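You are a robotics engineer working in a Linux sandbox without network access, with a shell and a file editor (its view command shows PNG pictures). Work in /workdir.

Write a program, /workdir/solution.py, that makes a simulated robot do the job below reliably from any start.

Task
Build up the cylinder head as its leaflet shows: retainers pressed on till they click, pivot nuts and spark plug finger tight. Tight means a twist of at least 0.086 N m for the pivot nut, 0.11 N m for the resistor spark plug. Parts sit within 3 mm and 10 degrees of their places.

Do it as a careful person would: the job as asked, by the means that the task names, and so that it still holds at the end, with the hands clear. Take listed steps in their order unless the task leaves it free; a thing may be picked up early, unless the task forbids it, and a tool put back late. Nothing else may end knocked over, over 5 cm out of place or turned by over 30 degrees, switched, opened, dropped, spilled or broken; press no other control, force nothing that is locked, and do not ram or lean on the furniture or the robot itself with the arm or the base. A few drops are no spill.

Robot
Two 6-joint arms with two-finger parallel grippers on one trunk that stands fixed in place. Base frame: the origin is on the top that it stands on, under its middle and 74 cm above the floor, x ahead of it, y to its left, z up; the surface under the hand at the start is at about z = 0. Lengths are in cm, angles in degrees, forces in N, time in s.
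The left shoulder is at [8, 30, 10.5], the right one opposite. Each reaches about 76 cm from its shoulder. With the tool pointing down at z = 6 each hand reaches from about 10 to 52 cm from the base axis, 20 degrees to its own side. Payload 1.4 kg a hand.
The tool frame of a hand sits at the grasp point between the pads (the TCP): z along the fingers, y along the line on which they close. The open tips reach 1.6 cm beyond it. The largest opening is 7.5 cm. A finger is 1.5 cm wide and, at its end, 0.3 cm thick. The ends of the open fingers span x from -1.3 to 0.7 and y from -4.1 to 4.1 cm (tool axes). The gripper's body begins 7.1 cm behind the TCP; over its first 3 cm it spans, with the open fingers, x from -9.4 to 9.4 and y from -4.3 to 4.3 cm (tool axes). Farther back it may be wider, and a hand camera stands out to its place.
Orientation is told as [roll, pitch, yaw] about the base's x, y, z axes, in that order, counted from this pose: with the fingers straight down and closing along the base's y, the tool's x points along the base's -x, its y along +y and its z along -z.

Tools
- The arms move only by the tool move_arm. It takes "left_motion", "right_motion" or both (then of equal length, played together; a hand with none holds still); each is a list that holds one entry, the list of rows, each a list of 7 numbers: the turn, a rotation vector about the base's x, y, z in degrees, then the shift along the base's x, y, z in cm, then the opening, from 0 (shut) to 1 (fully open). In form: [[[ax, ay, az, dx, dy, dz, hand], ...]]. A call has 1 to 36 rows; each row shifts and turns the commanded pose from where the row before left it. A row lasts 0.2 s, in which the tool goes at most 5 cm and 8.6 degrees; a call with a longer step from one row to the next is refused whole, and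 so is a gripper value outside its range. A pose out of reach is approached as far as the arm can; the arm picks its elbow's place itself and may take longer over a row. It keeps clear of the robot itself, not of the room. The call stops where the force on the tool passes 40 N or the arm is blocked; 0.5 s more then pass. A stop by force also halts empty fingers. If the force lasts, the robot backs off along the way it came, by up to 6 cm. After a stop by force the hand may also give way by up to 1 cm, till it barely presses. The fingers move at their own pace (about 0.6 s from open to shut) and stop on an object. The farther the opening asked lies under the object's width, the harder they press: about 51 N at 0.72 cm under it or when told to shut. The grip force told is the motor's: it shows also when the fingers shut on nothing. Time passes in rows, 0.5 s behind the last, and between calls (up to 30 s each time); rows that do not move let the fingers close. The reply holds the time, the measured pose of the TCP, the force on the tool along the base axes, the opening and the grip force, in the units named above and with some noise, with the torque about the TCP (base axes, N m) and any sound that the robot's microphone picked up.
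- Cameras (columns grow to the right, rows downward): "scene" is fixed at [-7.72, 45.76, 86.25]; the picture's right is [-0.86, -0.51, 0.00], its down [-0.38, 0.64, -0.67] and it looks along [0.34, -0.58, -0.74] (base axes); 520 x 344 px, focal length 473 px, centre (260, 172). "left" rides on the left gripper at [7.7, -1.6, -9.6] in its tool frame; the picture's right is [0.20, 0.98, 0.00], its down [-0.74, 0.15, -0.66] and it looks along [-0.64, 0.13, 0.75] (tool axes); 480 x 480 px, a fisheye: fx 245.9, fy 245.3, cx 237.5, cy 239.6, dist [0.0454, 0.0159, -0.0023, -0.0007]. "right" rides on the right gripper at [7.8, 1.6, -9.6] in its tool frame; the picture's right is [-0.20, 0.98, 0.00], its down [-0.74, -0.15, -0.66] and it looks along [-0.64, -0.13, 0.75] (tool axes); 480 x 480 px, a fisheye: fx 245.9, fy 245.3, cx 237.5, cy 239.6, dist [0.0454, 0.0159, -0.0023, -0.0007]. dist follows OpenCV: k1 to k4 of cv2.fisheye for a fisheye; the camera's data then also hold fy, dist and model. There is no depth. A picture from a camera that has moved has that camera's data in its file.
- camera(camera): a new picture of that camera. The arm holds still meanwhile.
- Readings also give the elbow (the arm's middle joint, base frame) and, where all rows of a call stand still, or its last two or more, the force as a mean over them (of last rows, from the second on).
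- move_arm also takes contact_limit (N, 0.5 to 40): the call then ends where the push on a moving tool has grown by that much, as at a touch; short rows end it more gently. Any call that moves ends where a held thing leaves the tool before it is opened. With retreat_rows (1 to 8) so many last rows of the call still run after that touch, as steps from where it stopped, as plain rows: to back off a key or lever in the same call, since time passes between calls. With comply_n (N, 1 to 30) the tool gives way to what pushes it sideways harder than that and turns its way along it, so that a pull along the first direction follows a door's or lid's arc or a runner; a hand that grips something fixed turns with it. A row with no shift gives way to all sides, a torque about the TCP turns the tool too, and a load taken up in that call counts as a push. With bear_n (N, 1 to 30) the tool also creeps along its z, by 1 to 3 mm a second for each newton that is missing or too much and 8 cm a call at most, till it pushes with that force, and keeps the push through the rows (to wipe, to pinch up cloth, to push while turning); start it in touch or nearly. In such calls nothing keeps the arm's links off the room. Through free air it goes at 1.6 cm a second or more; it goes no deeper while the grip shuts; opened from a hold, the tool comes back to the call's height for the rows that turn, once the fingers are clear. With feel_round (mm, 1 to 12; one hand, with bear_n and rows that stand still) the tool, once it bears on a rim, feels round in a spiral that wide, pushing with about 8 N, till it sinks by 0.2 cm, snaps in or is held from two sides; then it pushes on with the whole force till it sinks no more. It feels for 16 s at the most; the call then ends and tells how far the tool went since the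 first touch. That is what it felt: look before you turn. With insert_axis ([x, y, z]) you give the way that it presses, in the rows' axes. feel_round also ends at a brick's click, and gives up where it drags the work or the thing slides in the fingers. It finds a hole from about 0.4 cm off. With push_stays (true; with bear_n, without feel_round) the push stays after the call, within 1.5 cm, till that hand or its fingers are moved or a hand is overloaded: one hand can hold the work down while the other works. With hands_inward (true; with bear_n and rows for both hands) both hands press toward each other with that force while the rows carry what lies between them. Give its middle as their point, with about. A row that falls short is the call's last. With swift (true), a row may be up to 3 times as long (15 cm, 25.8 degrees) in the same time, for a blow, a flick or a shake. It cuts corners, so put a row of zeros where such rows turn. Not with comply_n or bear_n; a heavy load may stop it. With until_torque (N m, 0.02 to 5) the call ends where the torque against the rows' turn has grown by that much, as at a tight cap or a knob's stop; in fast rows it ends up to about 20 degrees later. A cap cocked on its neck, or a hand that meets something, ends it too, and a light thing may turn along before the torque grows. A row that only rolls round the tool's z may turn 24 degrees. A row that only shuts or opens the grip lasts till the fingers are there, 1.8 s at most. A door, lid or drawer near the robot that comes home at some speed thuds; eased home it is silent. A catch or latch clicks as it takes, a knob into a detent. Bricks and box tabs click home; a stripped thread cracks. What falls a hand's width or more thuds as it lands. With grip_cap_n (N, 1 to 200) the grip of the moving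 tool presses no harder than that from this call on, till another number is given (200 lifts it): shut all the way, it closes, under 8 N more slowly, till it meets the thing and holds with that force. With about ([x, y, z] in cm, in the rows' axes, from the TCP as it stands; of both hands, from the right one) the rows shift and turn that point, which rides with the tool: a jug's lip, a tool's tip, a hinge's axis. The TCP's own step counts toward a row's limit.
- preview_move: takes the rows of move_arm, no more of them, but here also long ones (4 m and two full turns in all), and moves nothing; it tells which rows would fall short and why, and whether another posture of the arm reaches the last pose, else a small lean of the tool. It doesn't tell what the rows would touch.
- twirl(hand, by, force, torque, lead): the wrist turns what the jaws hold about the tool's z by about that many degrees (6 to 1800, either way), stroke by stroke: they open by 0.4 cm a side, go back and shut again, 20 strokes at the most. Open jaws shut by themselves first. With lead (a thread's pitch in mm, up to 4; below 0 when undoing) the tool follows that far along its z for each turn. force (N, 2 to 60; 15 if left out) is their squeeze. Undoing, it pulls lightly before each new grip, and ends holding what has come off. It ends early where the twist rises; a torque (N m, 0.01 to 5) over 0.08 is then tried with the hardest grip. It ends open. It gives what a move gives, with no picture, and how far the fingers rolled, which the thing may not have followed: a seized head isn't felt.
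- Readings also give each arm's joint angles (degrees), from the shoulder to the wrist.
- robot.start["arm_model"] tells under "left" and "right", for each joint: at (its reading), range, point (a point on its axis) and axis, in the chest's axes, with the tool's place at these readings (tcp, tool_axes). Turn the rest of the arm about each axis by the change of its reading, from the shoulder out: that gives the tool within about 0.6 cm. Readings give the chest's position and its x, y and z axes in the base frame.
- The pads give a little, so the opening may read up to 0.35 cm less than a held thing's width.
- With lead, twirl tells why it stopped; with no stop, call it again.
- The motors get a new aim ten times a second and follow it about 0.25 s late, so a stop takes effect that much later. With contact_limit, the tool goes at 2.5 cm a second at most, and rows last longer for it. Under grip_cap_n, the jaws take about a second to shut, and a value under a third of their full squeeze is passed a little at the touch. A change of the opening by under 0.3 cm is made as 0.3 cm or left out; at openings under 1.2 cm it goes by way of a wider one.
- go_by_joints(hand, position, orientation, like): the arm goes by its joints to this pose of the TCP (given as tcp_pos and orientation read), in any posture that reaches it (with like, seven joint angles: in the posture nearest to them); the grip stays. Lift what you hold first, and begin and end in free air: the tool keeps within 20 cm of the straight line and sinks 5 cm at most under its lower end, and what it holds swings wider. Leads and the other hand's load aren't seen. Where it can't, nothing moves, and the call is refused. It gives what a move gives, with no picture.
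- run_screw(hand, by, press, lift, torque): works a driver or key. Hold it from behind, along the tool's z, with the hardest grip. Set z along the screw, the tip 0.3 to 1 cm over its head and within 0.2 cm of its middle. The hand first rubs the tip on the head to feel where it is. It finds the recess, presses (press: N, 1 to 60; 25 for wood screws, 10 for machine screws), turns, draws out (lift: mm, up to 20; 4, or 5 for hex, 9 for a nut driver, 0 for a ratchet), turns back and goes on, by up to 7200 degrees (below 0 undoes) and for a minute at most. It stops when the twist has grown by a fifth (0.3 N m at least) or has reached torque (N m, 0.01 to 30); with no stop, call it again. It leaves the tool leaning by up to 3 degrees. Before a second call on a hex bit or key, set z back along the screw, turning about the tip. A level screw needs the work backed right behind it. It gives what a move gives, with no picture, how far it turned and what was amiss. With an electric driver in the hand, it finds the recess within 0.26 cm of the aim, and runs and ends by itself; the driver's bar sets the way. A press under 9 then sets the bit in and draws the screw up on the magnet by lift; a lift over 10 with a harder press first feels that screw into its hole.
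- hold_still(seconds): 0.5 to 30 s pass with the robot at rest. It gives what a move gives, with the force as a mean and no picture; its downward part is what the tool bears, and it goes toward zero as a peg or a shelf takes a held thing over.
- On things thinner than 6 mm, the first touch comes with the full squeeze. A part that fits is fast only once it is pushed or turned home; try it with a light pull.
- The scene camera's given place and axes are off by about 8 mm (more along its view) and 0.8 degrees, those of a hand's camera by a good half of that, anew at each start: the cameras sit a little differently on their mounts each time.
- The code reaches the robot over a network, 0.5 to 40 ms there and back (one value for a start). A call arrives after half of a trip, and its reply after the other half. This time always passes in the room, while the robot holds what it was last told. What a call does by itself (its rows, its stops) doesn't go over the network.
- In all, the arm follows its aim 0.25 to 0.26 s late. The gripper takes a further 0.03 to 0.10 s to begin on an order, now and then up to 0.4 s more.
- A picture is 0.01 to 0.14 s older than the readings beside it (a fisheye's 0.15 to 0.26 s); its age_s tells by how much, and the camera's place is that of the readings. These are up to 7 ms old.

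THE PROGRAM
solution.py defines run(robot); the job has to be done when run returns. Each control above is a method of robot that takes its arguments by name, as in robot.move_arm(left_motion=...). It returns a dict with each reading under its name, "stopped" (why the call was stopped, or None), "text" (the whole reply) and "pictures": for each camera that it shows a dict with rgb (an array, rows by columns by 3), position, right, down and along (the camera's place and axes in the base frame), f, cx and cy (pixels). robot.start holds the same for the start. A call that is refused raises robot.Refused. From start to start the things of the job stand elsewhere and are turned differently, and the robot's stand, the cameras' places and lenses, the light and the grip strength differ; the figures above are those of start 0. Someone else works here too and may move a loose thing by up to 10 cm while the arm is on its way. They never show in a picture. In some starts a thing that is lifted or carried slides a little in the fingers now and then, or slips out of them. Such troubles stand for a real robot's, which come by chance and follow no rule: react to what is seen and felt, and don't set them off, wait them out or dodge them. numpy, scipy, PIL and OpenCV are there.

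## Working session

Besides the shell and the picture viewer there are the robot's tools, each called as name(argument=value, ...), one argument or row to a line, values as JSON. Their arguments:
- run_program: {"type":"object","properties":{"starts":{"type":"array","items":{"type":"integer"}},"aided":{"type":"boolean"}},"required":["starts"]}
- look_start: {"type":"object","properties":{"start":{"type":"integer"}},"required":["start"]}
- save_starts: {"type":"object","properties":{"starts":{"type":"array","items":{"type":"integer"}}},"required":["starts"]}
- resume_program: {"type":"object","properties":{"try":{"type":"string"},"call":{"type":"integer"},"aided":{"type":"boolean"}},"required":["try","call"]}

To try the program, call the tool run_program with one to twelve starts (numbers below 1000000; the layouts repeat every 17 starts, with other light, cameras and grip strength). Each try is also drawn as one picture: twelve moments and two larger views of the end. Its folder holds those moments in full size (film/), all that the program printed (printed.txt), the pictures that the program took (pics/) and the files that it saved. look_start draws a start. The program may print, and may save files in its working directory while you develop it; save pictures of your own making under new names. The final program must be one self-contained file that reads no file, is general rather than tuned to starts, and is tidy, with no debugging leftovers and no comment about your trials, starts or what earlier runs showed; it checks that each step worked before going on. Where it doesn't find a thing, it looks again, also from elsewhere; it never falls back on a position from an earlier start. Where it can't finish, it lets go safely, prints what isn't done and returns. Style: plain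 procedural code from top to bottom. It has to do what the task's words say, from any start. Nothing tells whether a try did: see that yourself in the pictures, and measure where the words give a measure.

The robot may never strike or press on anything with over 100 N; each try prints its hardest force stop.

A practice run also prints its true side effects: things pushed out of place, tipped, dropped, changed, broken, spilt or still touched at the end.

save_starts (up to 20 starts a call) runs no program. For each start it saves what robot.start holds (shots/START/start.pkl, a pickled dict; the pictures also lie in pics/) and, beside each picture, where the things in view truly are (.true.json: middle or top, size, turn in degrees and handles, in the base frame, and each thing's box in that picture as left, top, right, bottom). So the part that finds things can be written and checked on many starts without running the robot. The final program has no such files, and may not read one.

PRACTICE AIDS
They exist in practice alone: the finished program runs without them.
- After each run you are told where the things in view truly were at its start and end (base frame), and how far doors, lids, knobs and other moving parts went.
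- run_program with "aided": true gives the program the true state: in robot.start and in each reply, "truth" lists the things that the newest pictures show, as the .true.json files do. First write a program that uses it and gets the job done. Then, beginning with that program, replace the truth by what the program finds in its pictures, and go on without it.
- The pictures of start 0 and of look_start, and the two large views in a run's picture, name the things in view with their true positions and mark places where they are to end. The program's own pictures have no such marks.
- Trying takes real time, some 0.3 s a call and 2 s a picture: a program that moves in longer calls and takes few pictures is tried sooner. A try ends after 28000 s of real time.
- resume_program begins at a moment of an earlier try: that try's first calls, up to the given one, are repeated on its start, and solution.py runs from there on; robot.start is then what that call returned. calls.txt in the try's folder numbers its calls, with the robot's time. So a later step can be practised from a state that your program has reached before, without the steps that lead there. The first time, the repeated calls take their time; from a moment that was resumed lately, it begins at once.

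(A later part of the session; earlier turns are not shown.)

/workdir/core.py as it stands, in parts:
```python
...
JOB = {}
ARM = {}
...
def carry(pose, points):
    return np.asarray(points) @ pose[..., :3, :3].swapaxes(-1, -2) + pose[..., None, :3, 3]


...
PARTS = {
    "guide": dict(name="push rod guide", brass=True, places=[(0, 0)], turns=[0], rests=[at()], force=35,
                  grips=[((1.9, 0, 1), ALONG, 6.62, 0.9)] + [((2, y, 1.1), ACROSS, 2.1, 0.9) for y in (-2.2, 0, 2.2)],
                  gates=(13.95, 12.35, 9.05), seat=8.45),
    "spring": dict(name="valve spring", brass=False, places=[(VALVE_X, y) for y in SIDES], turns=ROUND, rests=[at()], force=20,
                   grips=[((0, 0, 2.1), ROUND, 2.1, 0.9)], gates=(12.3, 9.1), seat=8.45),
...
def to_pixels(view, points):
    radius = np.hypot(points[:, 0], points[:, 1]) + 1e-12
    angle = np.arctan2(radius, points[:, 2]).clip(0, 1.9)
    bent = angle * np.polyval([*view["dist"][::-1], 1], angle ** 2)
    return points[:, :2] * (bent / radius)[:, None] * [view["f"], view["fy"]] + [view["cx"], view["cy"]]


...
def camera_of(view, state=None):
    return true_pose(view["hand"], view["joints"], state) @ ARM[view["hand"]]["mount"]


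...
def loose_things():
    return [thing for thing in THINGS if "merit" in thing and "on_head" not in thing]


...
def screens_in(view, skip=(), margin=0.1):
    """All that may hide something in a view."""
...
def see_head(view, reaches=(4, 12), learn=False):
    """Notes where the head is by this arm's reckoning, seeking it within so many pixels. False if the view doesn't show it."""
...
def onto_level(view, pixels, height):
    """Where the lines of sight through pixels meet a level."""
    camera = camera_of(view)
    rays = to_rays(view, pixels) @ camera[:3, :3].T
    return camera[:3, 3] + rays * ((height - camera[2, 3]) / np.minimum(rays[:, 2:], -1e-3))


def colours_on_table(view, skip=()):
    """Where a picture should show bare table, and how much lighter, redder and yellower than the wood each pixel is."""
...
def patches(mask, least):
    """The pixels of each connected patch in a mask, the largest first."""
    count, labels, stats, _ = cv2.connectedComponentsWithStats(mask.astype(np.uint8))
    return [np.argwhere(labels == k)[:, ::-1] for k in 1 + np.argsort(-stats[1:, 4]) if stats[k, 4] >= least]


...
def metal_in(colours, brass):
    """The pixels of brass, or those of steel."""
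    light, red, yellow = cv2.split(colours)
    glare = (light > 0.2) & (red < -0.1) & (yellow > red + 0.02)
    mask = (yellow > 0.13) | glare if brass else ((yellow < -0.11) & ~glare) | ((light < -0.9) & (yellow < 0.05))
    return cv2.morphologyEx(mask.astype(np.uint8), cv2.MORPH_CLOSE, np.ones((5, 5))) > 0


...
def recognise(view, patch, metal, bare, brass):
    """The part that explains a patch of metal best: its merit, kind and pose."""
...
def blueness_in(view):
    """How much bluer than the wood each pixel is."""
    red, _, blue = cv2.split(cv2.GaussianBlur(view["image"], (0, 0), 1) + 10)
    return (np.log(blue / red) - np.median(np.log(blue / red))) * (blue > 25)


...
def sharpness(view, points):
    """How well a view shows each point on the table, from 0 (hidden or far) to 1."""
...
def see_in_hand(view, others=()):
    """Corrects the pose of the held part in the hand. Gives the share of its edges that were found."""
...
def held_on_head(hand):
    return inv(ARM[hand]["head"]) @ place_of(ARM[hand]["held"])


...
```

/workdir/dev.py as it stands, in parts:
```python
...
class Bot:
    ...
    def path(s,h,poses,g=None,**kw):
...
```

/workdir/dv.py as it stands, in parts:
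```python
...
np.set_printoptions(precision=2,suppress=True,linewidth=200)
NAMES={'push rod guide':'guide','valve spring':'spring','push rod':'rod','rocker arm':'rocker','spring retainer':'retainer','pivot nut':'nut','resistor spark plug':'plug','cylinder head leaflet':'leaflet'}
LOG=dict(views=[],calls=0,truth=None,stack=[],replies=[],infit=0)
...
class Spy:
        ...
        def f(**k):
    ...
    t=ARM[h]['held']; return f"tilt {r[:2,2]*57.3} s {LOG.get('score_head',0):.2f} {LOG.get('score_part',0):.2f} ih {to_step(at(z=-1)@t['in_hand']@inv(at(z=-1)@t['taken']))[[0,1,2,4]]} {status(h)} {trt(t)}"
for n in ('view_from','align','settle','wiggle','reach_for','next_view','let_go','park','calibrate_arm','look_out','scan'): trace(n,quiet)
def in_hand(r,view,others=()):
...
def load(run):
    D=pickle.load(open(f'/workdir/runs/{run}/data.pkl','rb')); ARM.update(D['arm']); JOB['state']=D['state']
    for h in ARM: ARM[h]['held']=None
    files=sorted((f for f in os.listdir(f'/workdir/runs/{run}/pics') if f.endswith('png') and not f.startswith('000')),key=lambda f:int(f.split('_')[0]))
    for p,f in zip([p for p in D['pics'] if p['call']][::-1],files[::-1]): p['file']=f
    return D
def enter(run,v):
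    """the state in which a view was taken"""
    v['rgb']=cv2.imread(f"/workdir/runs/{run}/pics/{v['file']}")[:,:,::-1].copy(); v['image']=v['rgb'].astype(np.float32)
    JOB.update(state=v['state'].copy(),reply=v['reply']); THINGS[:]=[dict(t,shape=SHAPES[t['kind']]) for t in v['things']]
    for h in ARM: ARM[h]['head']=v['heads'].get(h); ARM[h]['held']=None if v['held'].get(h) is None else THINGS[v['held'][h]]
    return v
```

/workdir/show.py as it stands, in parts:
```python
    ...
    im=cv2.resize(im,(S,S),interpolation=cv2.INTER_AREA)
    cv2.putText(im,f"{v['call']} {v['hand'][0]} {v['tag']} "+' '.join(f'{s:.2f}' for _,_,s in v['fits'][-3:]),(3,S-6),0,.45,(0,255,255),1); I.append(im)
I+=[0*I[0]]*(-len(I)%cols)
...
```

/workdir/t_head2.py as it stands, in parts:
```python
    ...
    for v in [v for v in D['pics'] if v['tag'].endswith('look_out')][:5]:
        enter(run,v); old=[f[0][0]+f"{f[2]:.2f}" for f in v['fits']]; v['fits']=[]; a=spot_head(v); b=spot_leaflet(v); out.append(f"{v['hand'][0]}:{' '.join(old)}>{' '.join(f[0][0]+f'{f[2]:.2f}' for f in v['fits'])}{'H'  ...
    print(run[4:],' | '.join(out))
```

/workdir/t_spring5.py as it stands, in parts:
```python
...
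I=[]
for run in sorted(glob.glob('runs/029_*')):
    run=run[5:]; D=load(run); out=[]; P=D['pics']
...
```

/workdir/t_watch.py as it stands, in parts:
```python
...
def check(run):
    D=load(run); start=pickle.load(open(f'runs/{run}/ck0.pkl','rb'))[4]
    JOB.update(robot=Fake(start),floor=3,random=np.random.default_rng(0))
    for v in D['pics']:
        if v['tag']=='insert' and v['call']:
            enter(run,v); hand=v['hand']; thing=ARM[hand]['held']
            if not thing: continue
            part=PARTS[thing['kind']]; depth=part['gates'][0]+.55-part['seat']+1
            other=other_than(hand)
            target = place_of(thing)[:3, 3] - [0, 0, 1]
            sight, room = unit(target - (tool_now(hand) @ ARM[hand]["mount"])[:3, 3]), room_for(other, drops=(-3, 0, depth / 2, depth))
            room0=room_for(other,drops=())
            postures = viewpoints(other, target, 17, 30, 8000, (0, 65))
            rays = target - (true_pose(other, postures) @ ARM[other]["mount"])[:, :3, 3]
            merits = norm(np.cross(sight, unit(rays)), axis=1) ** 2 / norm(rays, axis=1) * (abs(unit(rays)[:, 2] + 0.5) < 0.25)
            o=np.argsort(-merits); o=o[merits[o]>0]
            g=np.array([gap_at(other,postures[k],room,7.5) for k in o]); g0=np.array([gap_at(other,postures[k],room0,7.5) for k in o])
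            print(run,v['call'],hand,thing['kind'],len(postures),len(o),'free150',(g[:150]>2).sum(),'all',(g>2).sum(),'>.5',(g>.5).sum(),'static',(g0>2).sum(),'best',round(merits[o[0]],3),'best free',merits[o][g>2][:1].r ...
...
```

View /workdir/v/a.png

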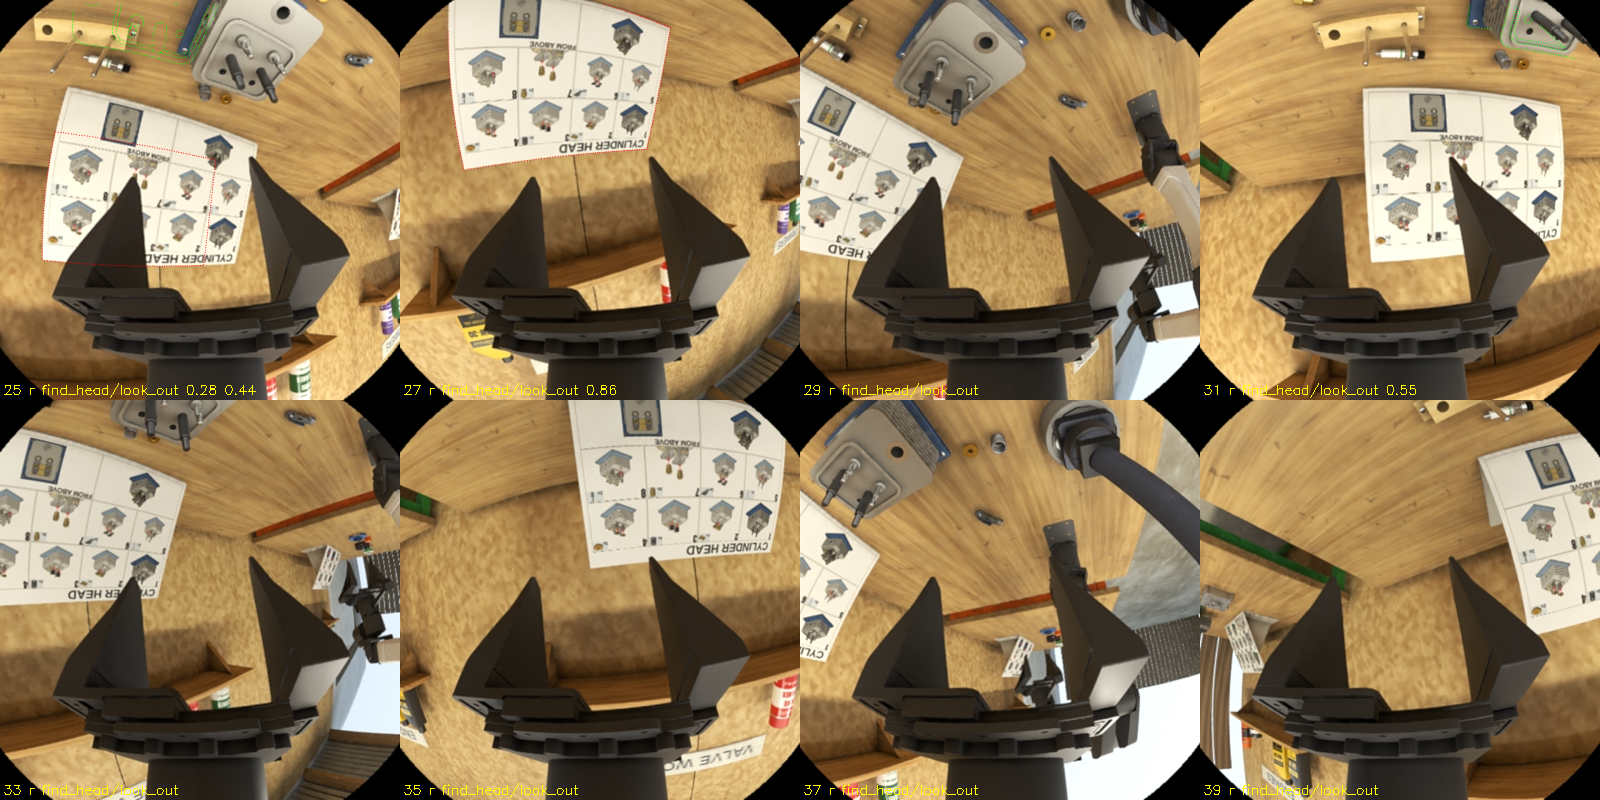

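```bash
cd /workdir && cat > t_blue.py <<'E'
from dv import *
import glob
for run in sorted(glob.glob('runs/030_*')+glob.glob('runs/029_*')):
    run=run[5:]; D=load(run); out=[]
    for v in D['pics']:
        if v['tag']=='find_head/look_out':
            enter(run,v); b=blueness_in(v)
            out.append(f"{v['hand'][0]}:"+'/'.join(str(max([len(p) for p in patches(b>t,10)],default=0)) for t in (.85,.65))+' '+''.join(f"{f[0][0]}{f[2]:.2f}" for f in v['fits']))
    print(run,' | '.join(out))
E
OMP_NUM_THREADS=1 python t_blue.py 2>&1 | cut -c1-260
```

```text
029_start0 l:1500/1891 h0.75l0.84 | r:1608/2106 h0.35l0.85 | r:60/142  | r:831/1666 h0.72
029_start1 l:1297/1755 h0.76l0.85 | r:1017/1268 h0.71l0.78 | r:614/733 l0.82
029_start10 l:1512/1931 h0.75l0.85 | r:1170/1494 h0.68l0.77
029_start11 l:1533/1947 h0.76l0.86 | r:1590/2006 h0.73l0.82
029_start12 l:1067/1333 h0.65l0.80 | l:618/721 l0.75 | r:1201/1683 h0.00l0.84 | r:175/281 h0.00 | r:1087/2917 h0.00 | r:1352/1723 h0.72
029_start2 l:1508/1920 h0.69l0.85 | r:1233/1556 h0.71l0.77
029_start3 l:1454/1857 h0.72l0.81 | r:676/890 h0.30l0.55 | r:112/201 l0.59 | r:31/441 l0.86 | r:421/543 h0.33l0.60 | r:34/123 l0.86 | r:128/214  | r:16/347  | r:0/1635  | r:49/310 h0.40
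029_start4 l:1360/1680 h0.73l0.86 | l:143/199 l0.85 | r:1287/7114 h0.76l0.85
029_start5 l:1544/1856 h0.78l0.81 | r:1511/1908 h0.67l0.84
029_start6 l:1463/1851 h0.75l0.85 | r:1381/1671 h0.77l0.85
029_start7 l:1131/1652 h0.73l0.85 | r:1044/1264 h0.72l0.83
029_start9 l:1358/1693 h0.65l0.82 | r:1540/1939 h0.75l0.84
030_start27 l:1451/1859 h0.73l0.85 | r:1324/1607 h0.79l0.83
030_start28 l:1620/2016 h0.50l0.85 | l:199/309 h0.47 | l:1313/3186 h0.71 | r:1643/2064 h0.72l0.80
030_start29 l:1075/1295 h0.74l0.83 | l:656/765 l0.83 | r:1162/1654 h0.72l0.85
030_start30 l:1414/1971 h0.45l0.78 | l:165/288 h0.34l0.52 | l:490/1445 h0.68l0.00 | l:551/679 l0.81 | r:1581/1881 h0.76l0.86
030_start31 l:1424/1722 h0.75l0.85 | r:1605/2006 h0.76l0.82
030_start32 l:1111/1577 h0.73l0.85 | r:974/1198 h0.73l0.85
030_start33 l:1503/1866 h0.74l0.85 | r:1438/1779 h0.75l0.79
030_start34 l:1619/1991 h0.76l0.85 | r:1557/2015 h0.74l0.85
030_start35 l:1032/1547 h0.72l0.85 | r:1082/1299 h0.76l0.83 | r:608/706 l0.84
030_start36 l:1506/1914 h0.75l0.85 | r:1271/1573 h0.75l0.82 | r:222/276 l0.84
030_start37 l:1583/1925 h0.79l0.85 | r:475/775 h0.28l0.44 | r:94/181 l0.86 | r:29/321  | r:456/571 h0.55 | r:39/113  | r:107/199  | r:14/280  | r:0/1060  | r:35/210 
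030_start38 l:1393/1706 h0.78l0.86 | l:173/224 l0.85 | r:1343/1812 h0.64l0.80
```

```bash
cd /workdir && cat > t_seen.py <<'E'
"""t_seen.py RUN x y: crops of the survey views that show a spot"""
from dv import *
run=sys.argv[1]; p=np.array([[float(sys.argv[2]),float(sys.argv[3]),.8]]); D=load(run); I=[]
for v in D['pics']:
    if 'next_view' in v['tag'] or 'calibrate_arm' in v['tag']:
        enter(run,v); JOB['state']=D['state']; s=sharpness(v,p)[0]
        if s>.15 and len(I)<16:
            c=to_pixels(v,carry(inv(camera_of(v)),p))[0].astype(int).clip(60,420)
            bare,col=colours_on_table(v,loose_things()); m=metal_in(col,False)
            im=v['rgb'][:,:,::-1].copy(); im2=im.copy(); im2[m]=(0,0,255); im2[~bare]//=3
            im=np.vstack([cv2.resize(x[c[1]-60:c[1]+60,c[0]-60:c[0]+60],(200,200)) for x in(im,im2)])
            res=[recognise(v,pt,m,bare,False)[:2] for pt in patches(m&bare,12) if norm(onto_level(v,[pt.mean(0)],.8)[0]-p[0])<4]
            print(v['call'],v['hand'],round(s,2),[(round(float(a),2),b) for a,b in res])
            cv2.putText(im,f"{v['call']}",(3,14),0,.45,(0,255,255),1); I.append(im)
I+=[0*I[0]]*(-len(I)%8); cv2.imwrite('v/a.png',np.vstack([np.hstack(I[k:k+8]) for k in range(0,len(I),8)]))
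E
rm -f v/a.png; OMP_NUM_THREADS=1 python t_seen.py 030_start30 15.5 -15.9
```

```text
35 right 0.52 [(0.96, 'plug')]
48 right 1.0 [(0.78, 'plug')]
63 right 0.69 [(0.86, 'plug')]
69 left 1.0 [(0.84, 'rocker')]
94 right 0.8 [(0.92, 'rocker')]
130 right 0.63 [(0.93, 'rocker')]
136 right 0.94 [(0.87, 'rocker')]
138 right 1.0 [(0.66, 'rocker')]
581 right 1.0 [(0.5, 'spring')]
```

View /workdir/v/a.png

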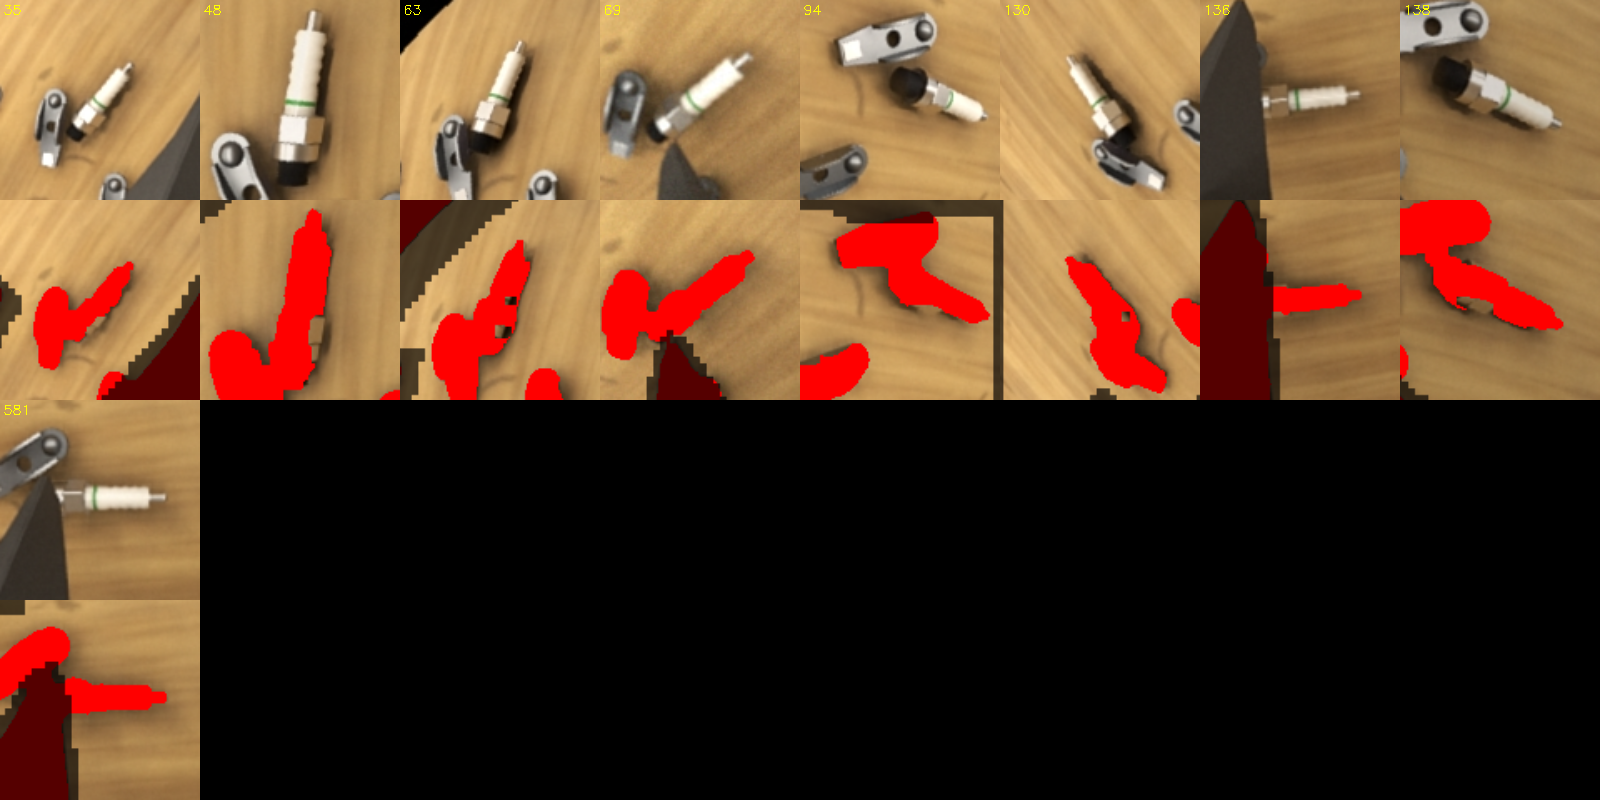

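```bash
cd /workdir && grep -h see_seated runs/030_start*/log.txt | sed -E 's/^\[[0-9]+\] *see_seated (left|right) //; s/ y-?[0-9.]+ t/ t/; s/ z\[.*//' | sort | awk '{k=$1" "$2; n[k]++; if(n[k]<=7) print}' | cut -c1-120; cat t_tight.py | head -30
```

```text
guide False -> ([ 0.06  0.   -0.09  0.02  2.79  0.5 ],0.79) T[28.0, 6.0, 9.3] t0
guide False -> ([-0.01 -0.05 -0.01  0.06  2.18 -0.43],0.82) T[33.0, -4.0, 9.3] t0
guide False -> ([-0.03  0.04  0.04 -0.51  2.   -0.11],0.80) T[33.0, 1.0, 9.3] t0
guide False -> ([-0.04  0.02  0.08 -0.55  1.96  0.18],0.79) T[38.0, 1.0, 9.3] t0
guide False -> ([-0.05  0.03  0.04 -0.67  2.38 -0.94],0.83) T[38.0, 6.0, 9.3] t0
guide True -> ([ 0.03 -0.06 -0.02 -0.11  1.21 -0.29],0.75) T[38.1, -4.0, 9.3] t0
guide True -> ([ 0.04  0.01 -0.06 -0.18  1.08  0.29],0.79) T[38.0, 6.0, 9.3] t0
guide True -> ([ 0.05 -0.03 -0.1  -3.16 -1.15 -3.4 ],0.65) T[38.1, -4.0, 9.3] t0
guide True -> ([-0.03 -0.   -0.06 -0.19  1.09  0.23],0.77) T[38.0, 16.0, 9.3] t0
guide True -> ([-0.03 -0.05 -0.04 -0.83  1.6  -0.97],0.75) T[38.0, -14.0, 9.3] t0
guide True -> ([-0.04 -0.    0.03  0.36  1.73  0.12],0.76) T[38.0, 16.0, 9.3] t0
nut False -> ([  0.01  -0.08  -0.09  -1.45  -1.58 -14.19],0.69) T[37.0, -1.1, 13.9] t0
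nut False -> ([  0.36  -0.02  -0.16   0.26   3.69 -11.7 ],0.74) T[32.0, -1.9, 14.7] t0
nut False -> ([ 0.02 -0.01 -0.22  0.52 -0.33 -6.71],0.79) T[37.0, 13.9, 14.0] t0
nut False -> ([ 0.04  0.06 -0.26 -1.64 -0.67 -9.51],0.70) T[32.0, -1.9, 14.0] t0
nut False -> ([ 0.06 -0.01 -0.28  0.25  1.03  4.73],0.80) T[37.0, 18.1, 14.0] t0
nut False -> ([ 0.07 -0.   -0.27 -0.4   1.23 -4.56],0.70) T[37.0, 3.1, 14.0] t0
nut False -> ([ 0.07 -0.03 -0.17  0.96  5.07 -3.11],0.75) T[37.0, 18.1, 14.7] t0
nut True -> ([ 0.04 -0.01 -0.17 -0.03  1.24  2.18],0.71) T[37.0, -1.1, 14.7] t0
nut True -> ([ 0.15  0.06 -0.16  2.76 -4.15  4.07],0.74) T[37.0, 13.9, 14.7] t0
nut True -> ([-0.02  0.06 -0.14  1.6   0.53 -2.35],0.71) T[37.0, 3.9, 14.7] t0
nut True -> ([-0.03 -0.01 -0.13 -0.52  0.22  2.33],0.70) T[32.0, -6.1, 14.7] t0
nut True -> ([-0.03 -0.07 -0.14  0.31  1.42 -3.37],0.72) T[37.0, 18.1, 14.7] t0
nut True -> ([-0.07 -0.03 -0.19  0.57  0.45 -4.77],0.66) T[37.0, 3.1, 14.7] t0
plug False -> ([ 0.02 -0.01 -0.04  0.06 -0.42 -0.68],0.48) T[29.8, 1.0, 11.0] t0
plug False -> ([ 0.03 -0.01 -0.11  0.13 -1.86  0.22],0.25) T[24.8, -4.0, 11.0] t0
plug False -> ([ 0.04  0.03 -0.13  0.39 -0.27 -0.85],0.36) T[24.8, -4.0, 11.5] t0
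plug False -> ([ 0.05  0.02 -0.01  0.88 -0.7   6.52],0.63) T[29.8, 1.0, 11.5] t0
plug False -> ([ 0.06 -0.07 -0.08 -2.1  -3.34 -0.54],0.40) T[29.8, 16.0, 11.5] t0
plug False -> ([ 0.07 -0.04 -0.2  -0.73 -0.26 -3.41],0.56) T[29.8, 16.0, 11.0] t0
plug False -> ([ 0.14 -0.02 -0.13 -0.19 -4.04  1.  ],0.58) T[29.8, 16.0, 11.5] t0
retainer False -> ([ 0.01 -0.03 -0.08 -0.29 -2.33  2.09],0.79) T[34.5, 8.1, 11.7] t0
retainer False -> ([ 0.02  0.01 -0.1   1.59 -2.12  0.42],0.77) T[24.5, 3.9, 11.7] t0
retainer False -> ([ 0.03 -0.03 -0.07  3.38 -0.9  -3.95],0.78) T[29.5, -6.1, 11.7] t0
retainer False -> ([ 0.04  0.06 -0.12  0.95 -1.01 -3.18],0.73) T[34.5, -1.1, 11.7] t0
retainer False -> ([ 0.04  0.07 -0.02 -4.2   0.5   1.95],0.76) T[34.5, 8.1, 11.7] t0
retainer False -> ([ 0.04 -0.04 -0.11  1.78 -0.62  0.96],0.75) T[34.5, 3.9, 11.7] t0
retainer False -> ([ 0.05  0.   -0.14 -0.05  1.34 -1.39],0.79) T[34.5, 13.9, 11.7] t0
retainer True -> ([ 0.01 -0.01 -0.11  3.08 -1.45 -1.86],0.77) T[34.5, 18.1, 11.7] t0
retainer True -> ([ 0.02  0.02 -0.1   1.73 -2.5  -3.74],0.81) T[34.5, -16.1, 11.7] t0
retainer True -> ([ 0.04 -0.06 -0.09  0.17 -2.81 -2.24],0.75) T[34.5, -6.1, 11.7] t0
retainer True -> ([-0.01  0.02 -0.08  0.59 -1.54 -1.53],0.75) T[34.5, 13.9, 11.7] t0
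retainer True -> ([-0.03  0.   -0.09 -4.27  0.48  1.1 ],0.76) T[34.5, 18.1, 11.7] t0
rocker True -> ([ 0.02 -0.03 -0.19 -0.57 -0.04  0.37],0.71) T[36.9, 3.1, 13.0] t0
rocker True -> ([ 0.05 -0.02 -0.22  1.39  0.13  0.33],0.66) T[31.9, -6.1, 13.0] t0
rocker True -> ([ 0.08 -0.04 -0.16  2.64 -0.57 -0.31],0.69) T[36.9, -1.1, 13.0] t0
rocker True -> ([-0.01 -0.04 -0.11 -0.43  0.73 -0.58],0.68) T[36.9, 13.9, 13.0] t0
rocker True -> ([-0.04 -0.04 -0.18 -2.08 -1.   -0.76],0.70) T[36.8, 8.1, 13.0] t0
rocker True -> ([-0.06 -0.01 -0.08  1.28 -0.45  0.69],0.66) T[31.9, -1.9, 13.0] t0
rocker True -> ([-0.08 -0.05 -0.07 -2.56 -0.04  0.34],0.66) T[36.9, 13.9, 13.0] t0
rod False -> ([ 0.01 -0.04 -0.06  0.81 -0.73  0.2 ],0.82) T[39.0, 3.8, 6.7] t0
rod False -> ([-0.01  0.   -0.09  0.46 -1.13  0.93],0.70) T[39.0, 3.1, 6.7] t0
rod False -> ([-0.01  0.01 -0.05  0.01 -1.38 -0.9 ],0.81) T[39.0, 13.8, 6.7] t0
rod False -> ([-0.01  0.02 -0.08  0.33 -0.28  1.73],0.72) T[34.1, -1.1, 6.7] t0
rod False -> ([-0.01 -0.01 -0.02 -0.36 -0.85  0.38],0.65) T[34.0, -6.1, 6.7] t0
rod False -> ([-0.01 -0.03 -0.06  0.58 -1.49  0.87],0.65) T[38.9, -6.2, 6.7] t0
rod False -> ([-0.01 -0.03 -0.07  0.52 -1.01 -0.11],0.74) T[34.1, -2.0, 6.7] t0
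rod True -> ([ 0.01 -0.   -0.19  0.56  0.26  0.27],0.75) T[39.0, 18.0, 6.7] t0
rod True -> ([-0.01  0.01 -0.16 -0.91  0.41 -0.42],0.69) T[39.0, 8.1, 6.7] t0
rod True -> ([-0.03  0.01 -0.11  0.21 -0.4  -0.16],0.80) T[39.0, 18.0, 6.7] t0
spring False -> ([ 0.01  0.11  0.08  0.55 -0.98  0.98],0.60) T[24.5, 8.1, 10.0] t0
spring False -> ([ 0.05  0.13  0.21 -0.44 -2.4   1.32],0.65) T[29.5, 3.1, 10.0] t0
spring False -> ([-0.02 -0.03  0.09 -1.09 -1.47 -2.75],0.68) T[34.5, -6.1, 10.0] t0
spring False -> ([-0.02 -0.05 -0.   -0.6  -0.08  1.99],0.68) T[34.6, 8.1, 10.0] t0
spring False -> ([-0.03 -0.08  0.12  0.51 -1.    1.57],0.66) T[29.5, -1.1, 10.0] t0
spring False -> ([-0.08  0.25 -0.05  4.83  1.36 -2.22],0.76) T[34.6, 3.1, 10.0] t0
spring False -> ([-0.09  0.01  0.11  0.85  0.72  3.26],0.68) T[29.5, -1.9, 10.0] t0
spring True -> ([ 0.03 -0.07  0.12  0.08 -0.56 -2.67],0.65) T[34.5, -16.2, 10.0] t0
spring True -> ([ 0.04 -0.05  0.11  0.71 -1.43 -1.04],0.67) T[34.5, -1.1, 10.0] t0
spring True -> ([ 0.08 -0.07  0.11 -0.11 -2.21  1.11],0.69) T[29.5, -6.1, 10.0] t0
spring True -> ([-0.03 -0.05  0.13  0.54 -0.14  0.04],0.69) T[34.5, -6.1, 10.0] t0
spring True -> ([-0.06 -0.03  0.11  0.82  0.14  3.18],0.72) T[34.5, 18.1, 10.0] t0
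spring True -> ([-0.07  0.06  0.07  1.26 -0.2   0.91],0.66) T[34.5, 3.9, 10.0] t0
spring True -> ([-0.1   0.04  0.07  0.52  0.69  1.65],0.66) T[34.5, 8.1, 10.0] t0
from dv import *
for run in sys.argv[1:]:
    D=load(run); P=D['pics']; last=-9; rows=[]; groups=[]
    for c,n,st,r,cmd in D['replies']:
        if st=='tighten' and n=='move_arm':
            if c>last+12: groups.append([])
            groups[-1].append((c,r,cmd)); last=c
    for g in groups:
        h=max(HANDS,key=lambda h:np.std([r[h+'_grip_width'] for c,r,_ in g])); print(run,g[0][0],g[-1][0],h); s=[]
        for (c,r,_),(c2,r2,cmd) in zip(g,g[1:]):
            JOB['reply']=r; lag=to_step(read_pose(h,joints_now(h))@inv(cmd[h]))[5]
            if r[h+'_grasp_force']>5 or 'left the' in r['text']: s.append(f"{r[h+'_grip_width']:.2f}/{lag:.1f}/{r[h+'_wrist_torque'][2]:.2f}"+('!' if 'left the' in r['text'] else ''))
            elif s and s[-1]!='|': s.append('|')
        print('  ',*s[5:10],'...',*s[-14:])
```

```bash
cd /workdir && rm -f v/a.png; python show.py 030_start27 "1087,1089,1092,1101,1102,1114,1115,1132" 4 60
```

```text
(no output)
```

View /workdir/v/a.png

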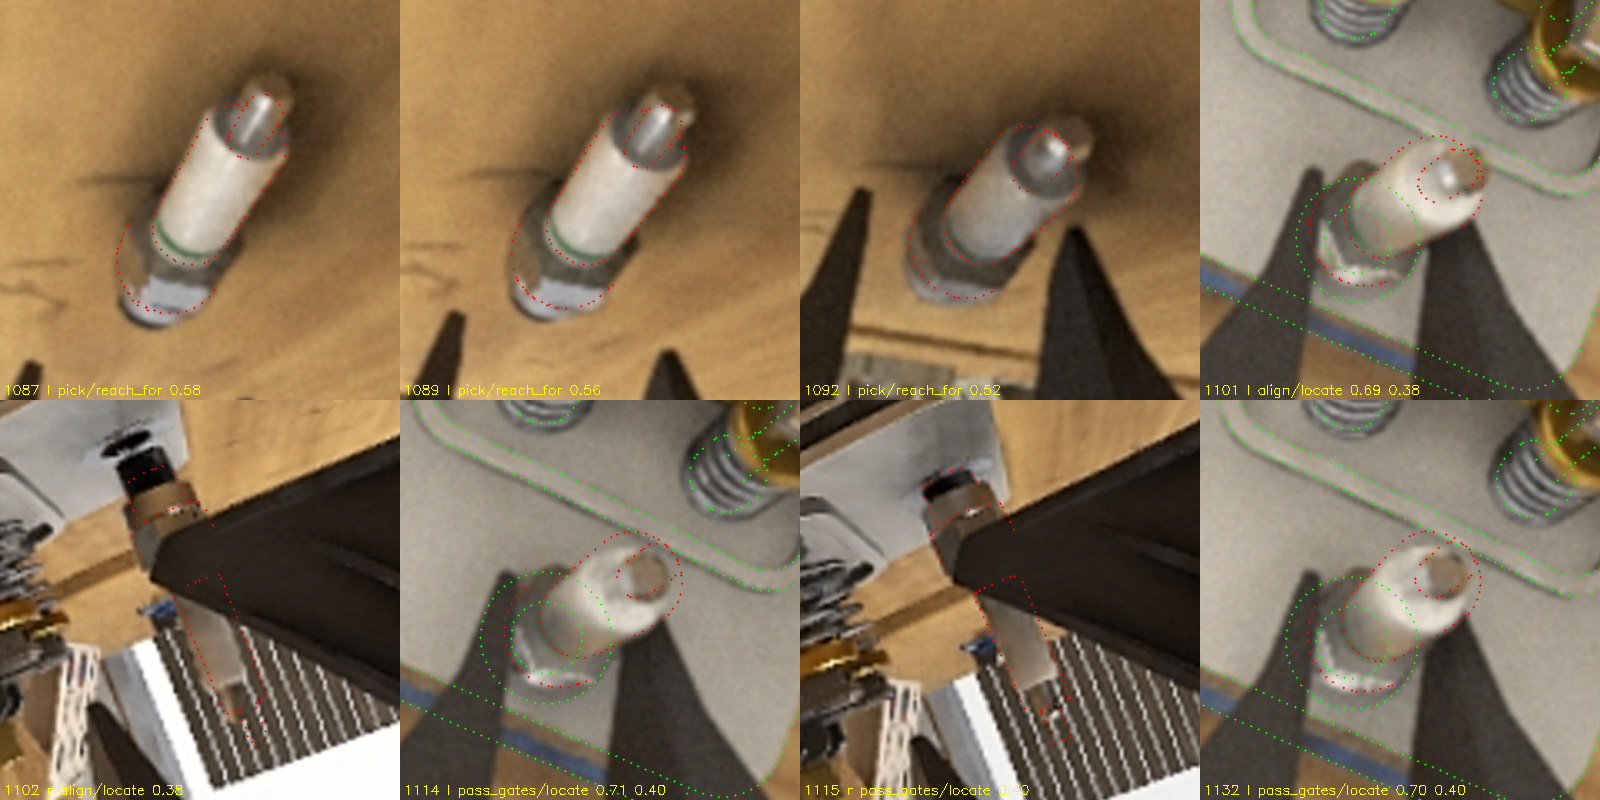

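```bash
cd /workdir && cp -r src src_030 && cat > t_hand.py <<'E'
"""replays the in-hand fits of runs against the truth"""
from dv import *
import glob,collections
def replay(run):
    D=load(run); P=D['pics']; T0=pickle.load(open(f'runs/{run}/ck0.pkl','rb'))[4]['truth']
    rods=[t['centre'] for t in T0 if t['name']=='push rod']
    if len(rods)<2: return []
    origin=np.r_[np.mean(rods,axis=0)[:2]-[4.1,-17.9],0].round(); out=[]; kept=None
    for i,v in enumerate(P):
        if v['tag']=='insert': kept=None; n=0
        if not v['tag'].endswith('locate') or v['held'][v['hand']] is None: continue
        n+=1
        if n>7: continue
        hand=v['hand']; side=P[i+1] if i+1<len(P) and P[i+1]['tag']==v['tag'] and P[i+1]['hand']!=hand else None
        if side: enter(run,side)
        enter(run,v); thing=ARM[hand]['held']
        if kept: thing.update(kept)
        see_head(v); others=[]
        if side and not SINGLE:
            link=inv(camera_of(side))@ARM[side['hand']]['head']@inv(ARM[hand]['head'])@camera_of(v); others=[(side,link,screens_in(side,[thing]))]
        s=core.see_in_hand(v,others); kept={k:thing[k] for k in('in_hand','gripped')}
        pose=held_on_head(hand); mid=carry(pose,[thing['shape']['middle']])[0]+origin
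        T=[t for t in (side or v)['truth']+v['truth'] if NAMES.get(t['name'])==thing['kind']]
        if not T: continue
        t=min(T,key=lambda t:norm(t['centre']-mid)); e=mid-t['centre']; tilt=np.degrees(np.arccos(min(pose[2,2],1)))
        if norm(e)<4: out.append((run,v['call'],thing['kind'],bool(others),e,tilt-t['tilt'],s))
    return out
SINGLE=os.environ.get('SINGLE'); kinds=os.environ.get('KINDS')
from multiprocessing import Pool
R=sum(Pool(2).map(replay,[r[5:] for a in sys.argv[1:] for r in sorted(glob.glob('runs/'+a)) if os.path.exists(r+'/ck0.pkl')]),[])
for kind in PARTS:
    for two in (True,False):
        X=[r for r in R if r[2]==kind and r[3]==two]
        if X:
            e=np.array([r[4] for r in X]); med=np.median(e,axis=0); d=e-med; t=abs(np.array([r[5] for r in X])); sc=[r[6] for r in X]
            bad=[(r[0][2:],r[1]) for r,x,tt in zip(X,d,t) if norm(x)>.45 or tt>7]
            print(kind,'two' if two else 'one',len(X),'bias',med,'xy90',np.percentile(norm(d[:,:2],axis=1),90).round(2),'z90',np.percentile(abs(d[:,2]),90).round(2),'tilt90',np.percentile(t,90).round(1),'score',np.percentile(sc,[5,50]),'bad',len(bad),bad[:3])
E
time OMP_NUM_THREADS=1 python t_hand.py '030_*' 2>&1 | cut -c1-220
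```

```text
guide two 35 bias [-0.01 -0.02 -0.11] xy90 0.07 z90 0.06 tilt90 1.2 score [0.72 0.77] bad 0 []
guide one 31 bias [-0.05  0.02 -0.07] xy90 0.11 z90 0.08 tilt90 1.7 score [0.72 0.77] bad 0 []
spring two 62 bias [-0.11 -0.03  0.06] xy90 0.49 z90 0.4 tilt90 4.8 score [0.54 0.6 ] bad 15 [('0_start27', 143), ('0_start27', 150), ('0_start27', 163)]
spring one 51 bias [-0.06  0.01  0.02] xy90 0.34 z90 0.42 tilt90 2.9 score [0.5  0.58] bad 11 [('0_start30', 249), ('0_start30', 255), ('0_start30', 261)]
retainer two 24 bias [-0.05 -0.02 -0.05] xy90 0.1 z90 0.13 tilt90 2.5 score [0.69 0.77] bad 1 [('0_start31', 221)]
retainer one 98 bias [-0.13  0.02 -0.01] xy90 0.19 z90 0.13 tilt90 2.9 score [0.67 0.75] bad 3 [('0_start27', 420), ('0_start30', 436), ('0_start30', 442)]
rod two 19 bias [ 0.05  0.01 -0.06] xy90 0.13 z90 0.15 tilt90 1.8 score [0.73 0.78] bad 0 []
rod one 88 bias [ 0.03 -0.04 -0.06] xy90 0.83 z90 0.22 tilt90 10.1 score [0.66 0.74] bad 12 [('0_start28', 329), ('0_start30', 701), ('0_start30', 702)]
rocker two 61 bias [-0.04 -0.01 -0.12] xy90 0.12 z90 0.1 tilt90 1.6 score [0.6  0.65] bad 0 []
nut two 26 bias [ 0.    0.   -0.11] xy90 0.25 z90 0.13 tilt90 2.1 score [0.43 0.73] bad 2 [('0_start33', 781), ('0_start33', 788)]
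nut one 22 bias [-0.09  0.02 -0.08] xy90 0.13 z90 0.11 tilt90 6.5 score [0.66 0.7 ] bad 2 [('0_start34', 826), ('0_start35', 509)]
plug two 7 bias [-0.04  0.01  0.56] xy90 0.11 z90 0.06 tilt90 3.6 score [0.37 0.4 ] bad 0 []
plug one 19 bias [-0.11 -0.04  0.11] xy90 0.15 z90 0.26 tilt90 5.4 score [0.26 0.51] bad 0 []
real	1m58.138s
user	3m24.468s
sys	0m5.300s
```

```bash
cd /workdir && sed -n '/step 2 /,/step 3 /p' runs/030_start27/log.txt | cut -c1-200 | head -30;  sed -n '/step 2 /,/step 3 /p' runs/030_start30/log.txt | cut -c1-200 | sed -n 7,16p; rm -f v/a.png; python show.py 030_start27 "127,129,133,143,144,150,151,163" 4 50
```

```text
=== step 2 spring (-2.5, 2.1) call 123 t 242.4 cpu 37
[123] choose_move spring (-2.50,2.10) -> (4.86,left,12,None) at [23.07  6.26  1.5 ] lean 20 tilt 0 w 2.1 
[126]   see_on_table left spring 25 -> True 0.71 [22.92  6.25  1.5 ] 
[128]   see_on_table left spring 8 -> True 0.69 [23.1   6.18  1.5 ] 
[131]   feel_table left spring -> True 2.54 
[132]   see_on_table left spring 5 -> True 0.60 [22.8   6.22  1.87] 
[138] pick left spring 12 -> True F [-0.3, -0.6, -1.4] w 2.0 T[23.6, 5.8, 4.9] y130.0 t0 z[3.4, 6.4] (3s)
[142]  watch left 5.40 -> True  
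[144]   locate left True -> [-2.73  1.96 13.98] tilt [-2.43  0.1 ] s 0.74 0.58 ih [ 0.25 -0.13 -0.21 -2.45] F [-1.0, 1.0, -1.2] w 2.0 T[34.7, 8.1, 15.0] y131.0 t0 z[13.5, 16.5] 
[151]   locate left True -> [-2.27  2.39 12.92] tilt [-0.52  0.65] s 0.74 0.57 ih [ 0.23 -0.11 -0.17 -2.8 ] F [2.2, -0.6, 1.5] w 2.0 T[35.2, 8.5, 14.0] y131.0 t2 z[12.4, 15.5] 
[157]   locate left True -> [-2.38  2.19 12.49] tilt [ 2.37 -0.36] s 0.74 0.54 ih [ 0.06 -0.05  0.13 -0.61] F [1.2, -0.6, 0.6] w 2.0 T[34.9, 8.2, 13.8] y131.0 t3 z[12.2, 15.3] 
[164]   locate left True -> [-2.46  2.05 13.12] tilt [-2.25  0.12] s 0.75 0.59 ih [ 0.2  -0.11 -0.13 -2.75] F [1.1, -0.4, 1.7] w 2.0 T[34.9, 8.2, 14.2] y131.0 t0 z[12.7, 15.7] 
[169]   locate left True -> [-2.56  2.15 11.24] tilt [ 2.55 -0.18] s 0.75 0.58 ih [ 0.18 -0.01 -0.03 -0.36] F [1.1, -1.0, 1.1] w 2.0 T[34.9, 8.2, 12.4] y131.0 t3 z[10.8, 14.0] 
[172]   locate left True -> [-2.83  2.15  8.94] tilt [4.35 0.14] s 0.72 0.63 ih [ 0.19 -0.03 -0.05  1.46] F [0.9, -1.8, 5.6] w 2.0 T[34.6, 8.2, 10.1] y132.0 t6 z[8.5, 11.7] 
[175]   locate left True -> [-2.88  2.04  8.97] tilt [3.57 0.02] s 0.71 0.61 ih [ 0.22 -0.03 -0.12  1.01] F [0.5, -1.0, 3.9] w 2.0 T[34.6, 8.1, 10.1] y132.0 t5 z[8.5, 11.7] 
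[178]   locate left True -> [-2.91  2.02  9.02] tilt [3.19 0.27] s 0.72 0.62 ih [ 0.25 -0.05 -0.17  0.47] F [1.9, -1.1, 4.7] w 2.0 T[34.6, 8.1, 10.1] y132.0 t5 z[8.5, 11.7] 
[178]  pass_gates left [-2.5   2.1   8.45] True -> False  (3s)
[181]   locate left True -> [-2.85  1.95 13.87] tilt [1.65 0.93] s 0.73 0.60 ih [ 0.23 -0.1  -0.19 -0.63] F [-1.8, 1.0, -1.7] w 2.0 T[34.6, 8.1, 14.9] y132.0 t5 z[13.3, 16.5] 
[187]   locate left True -> [-2.39  2.32 12.76] tilt [-0.08  0.48] s 0.75 0.61 ih [ 0.22 -0.12 -0.18 -0.6 ] F [0.7, -0.8, 0.5] w 2.0 T[35.0, 8.4, 13.8] y133.0 t3 z[12.2, 15.4] 
[192]   locate left True -> [-2.36  2.04 12.76] tilt [-0.63 -0.4 ] s 0.74 0.58 ih [ 0.19 -0.1  -0.15 -1.23] F [2.7, -1.9, 1.9] w 2.0 T[35.0, 8.2, 13.8] y132.0 t4 z[12.2, 15.4] 
[197]   locate left True -> [-2.62  2.1  12.88] tilt [ 1.17 -0.14] s 0.75 0.59 ih [ 0.23 -0.12 -0.2  -0.38] F [2.2, -1.0, 1.7] w 2.0 T[34.8, 8.2, 13.9] y133.0 t5 z[12.3, 15.5] 
[205]   locate left True -> [-2.23  2.12 10.89] tilt [5.8  0.52] s 0.75 0.55 ih [-0.04 -0.05  0.3   5.2 ] F [1.3, -2.0, 0.4] w 1.98 T[35.0, 8.2, 12.3] y132.0 t4 z[10.7, 13.9] 
[208]   locate left True -> [-2.2  2.2  9.3] tilt [3.53 0.52] s 0.72 0.60 ih [-0.04 -0.01  0.29  4.43] F [0.3, -0.4, 7.5] w 2.0 T[34.9, 8.2, 10.7] y133.0 t4 z[9.1, 12.3] 
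[211]   locate left True -> [-2.52  2.05  8.72] tilt [ 6.17 -0.09] s 0.71 0.66 ih [ 0.01 -0.01  0.19  6.44] F [1.2, -1.1, 3.2] w 1.98 T[34.7, 8.1, 10.1] y133.0 t8 z[8.4, 11.8] 
[211]  pass_gates left [-2.5   2.1   8.45] True -> True  (2s)
[215]  see_seated left spring True -> ([-0.1   0.04  0.07  0.52  0.69  1.65],0.66) T[34.5, 8.1, 10.0] y131.0 t0 z[8.5, 11.5] 
[215] insert left (-2.50,2.10) -> True  (12s)
=== step 3 retainer (-2.5, -2.1) call 215 t 403.2 cpu 54
[246] pick left spring 370 -> True F [-0.1, 0.2, -0.3] w 1.98 T[37.6, 4.0, 3.3] y136.0 t0 z[1.8, 4.8] (3s)
[248]  watch left 5.40 -> False  
[249]   locate left False -> [-2.85  1.97 13.04] tilt [-0.04 -0.31] s 0.68 0.58 ih [ 0.66 -0.07  0.57 -0.56] F [1.4, -1.2, 1.1] w 1.98 T[24.7, 8.0, 14.0] y-165.0 t1 z[12.5, 15.5] 
[255]   locate left False -> [-2.26  2.2  12.97] tilt [-0.09  0.17] s 0.68 0.56 ih [ 0.61 -0.09  0.63 -0.06] F [2.5, -1.2, 4.5] w 1.98 T[25.2, 8.3, 14.0] y-164.0 t0 z[12.5, 15.5] 
[261]   locate left False -> [-2.5   1.96 12.78] tilt [0.67 0.17] s 0.69 0.59 ih [ 0.61 -0.07  0.62  0.15] F [2.2, -0.4, 0.2] w 1.98 T[25.0, 8.0, 13.8] y-165.0 t1 z[12.3, 15.3] 
[266]   locate left False -> [-2.44  2.08 12.81] tilt [0.73 0.  ] s 0.70 0.59 ih [ 0.61 -0.09  0.62  0.75] F [2.0, -1.4, 0.6] w 1.98 T[25.0, 8.2, 13.8] y-165.0 t1 z[12.3, 15.3] 
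[268]   locate left False -> [-2.5   2.07 11.39] tilt [ 0.52 -0.34] s 0.71 0.60 ih [ 0.61 -0.06  0.62  0.4 ] F [1.0, -1.8, 1.5] w 1.98 T[25.0, 8.1, 12.4] y-165.0 t2 z[10.9, 13.9] 
[270]   locate left False -> [-2.48  1.98  9.73] tilt [-0.65  0.46] s 0.70 0.57 ih [ 0.61 -0.06  0.62  0.21] F [1.2, -0.2, 8.4] w 1.98 T[24.9, 8.0, 10.8] y-165.0 t2 z[9.2, 12.3] 
[272]   locate left False -> [-2.84  2.06  9.12] tilt [ 7.11 -0.61] s 0.70 0.51 ih [ 0.68 -0.02  0.47  7.38] F [0.8, -0.1, 5.6] w 1.98 T[24.7, 8.1, 10.2] y-166.0 t10 z[8.5, 11.8] 
[274]   locate left False -> [-2.85  2.04  9.11] tilt [ 7.72 -0.17] s 0.71 0.55 ih [ 0.66 -0.03  0.49  7.74] F [0.8, -1.2, 5.5] w 1.98 T[24.7, 8.1, 10.2] y-166.0 t10 z[8.5, 11.8] 
```

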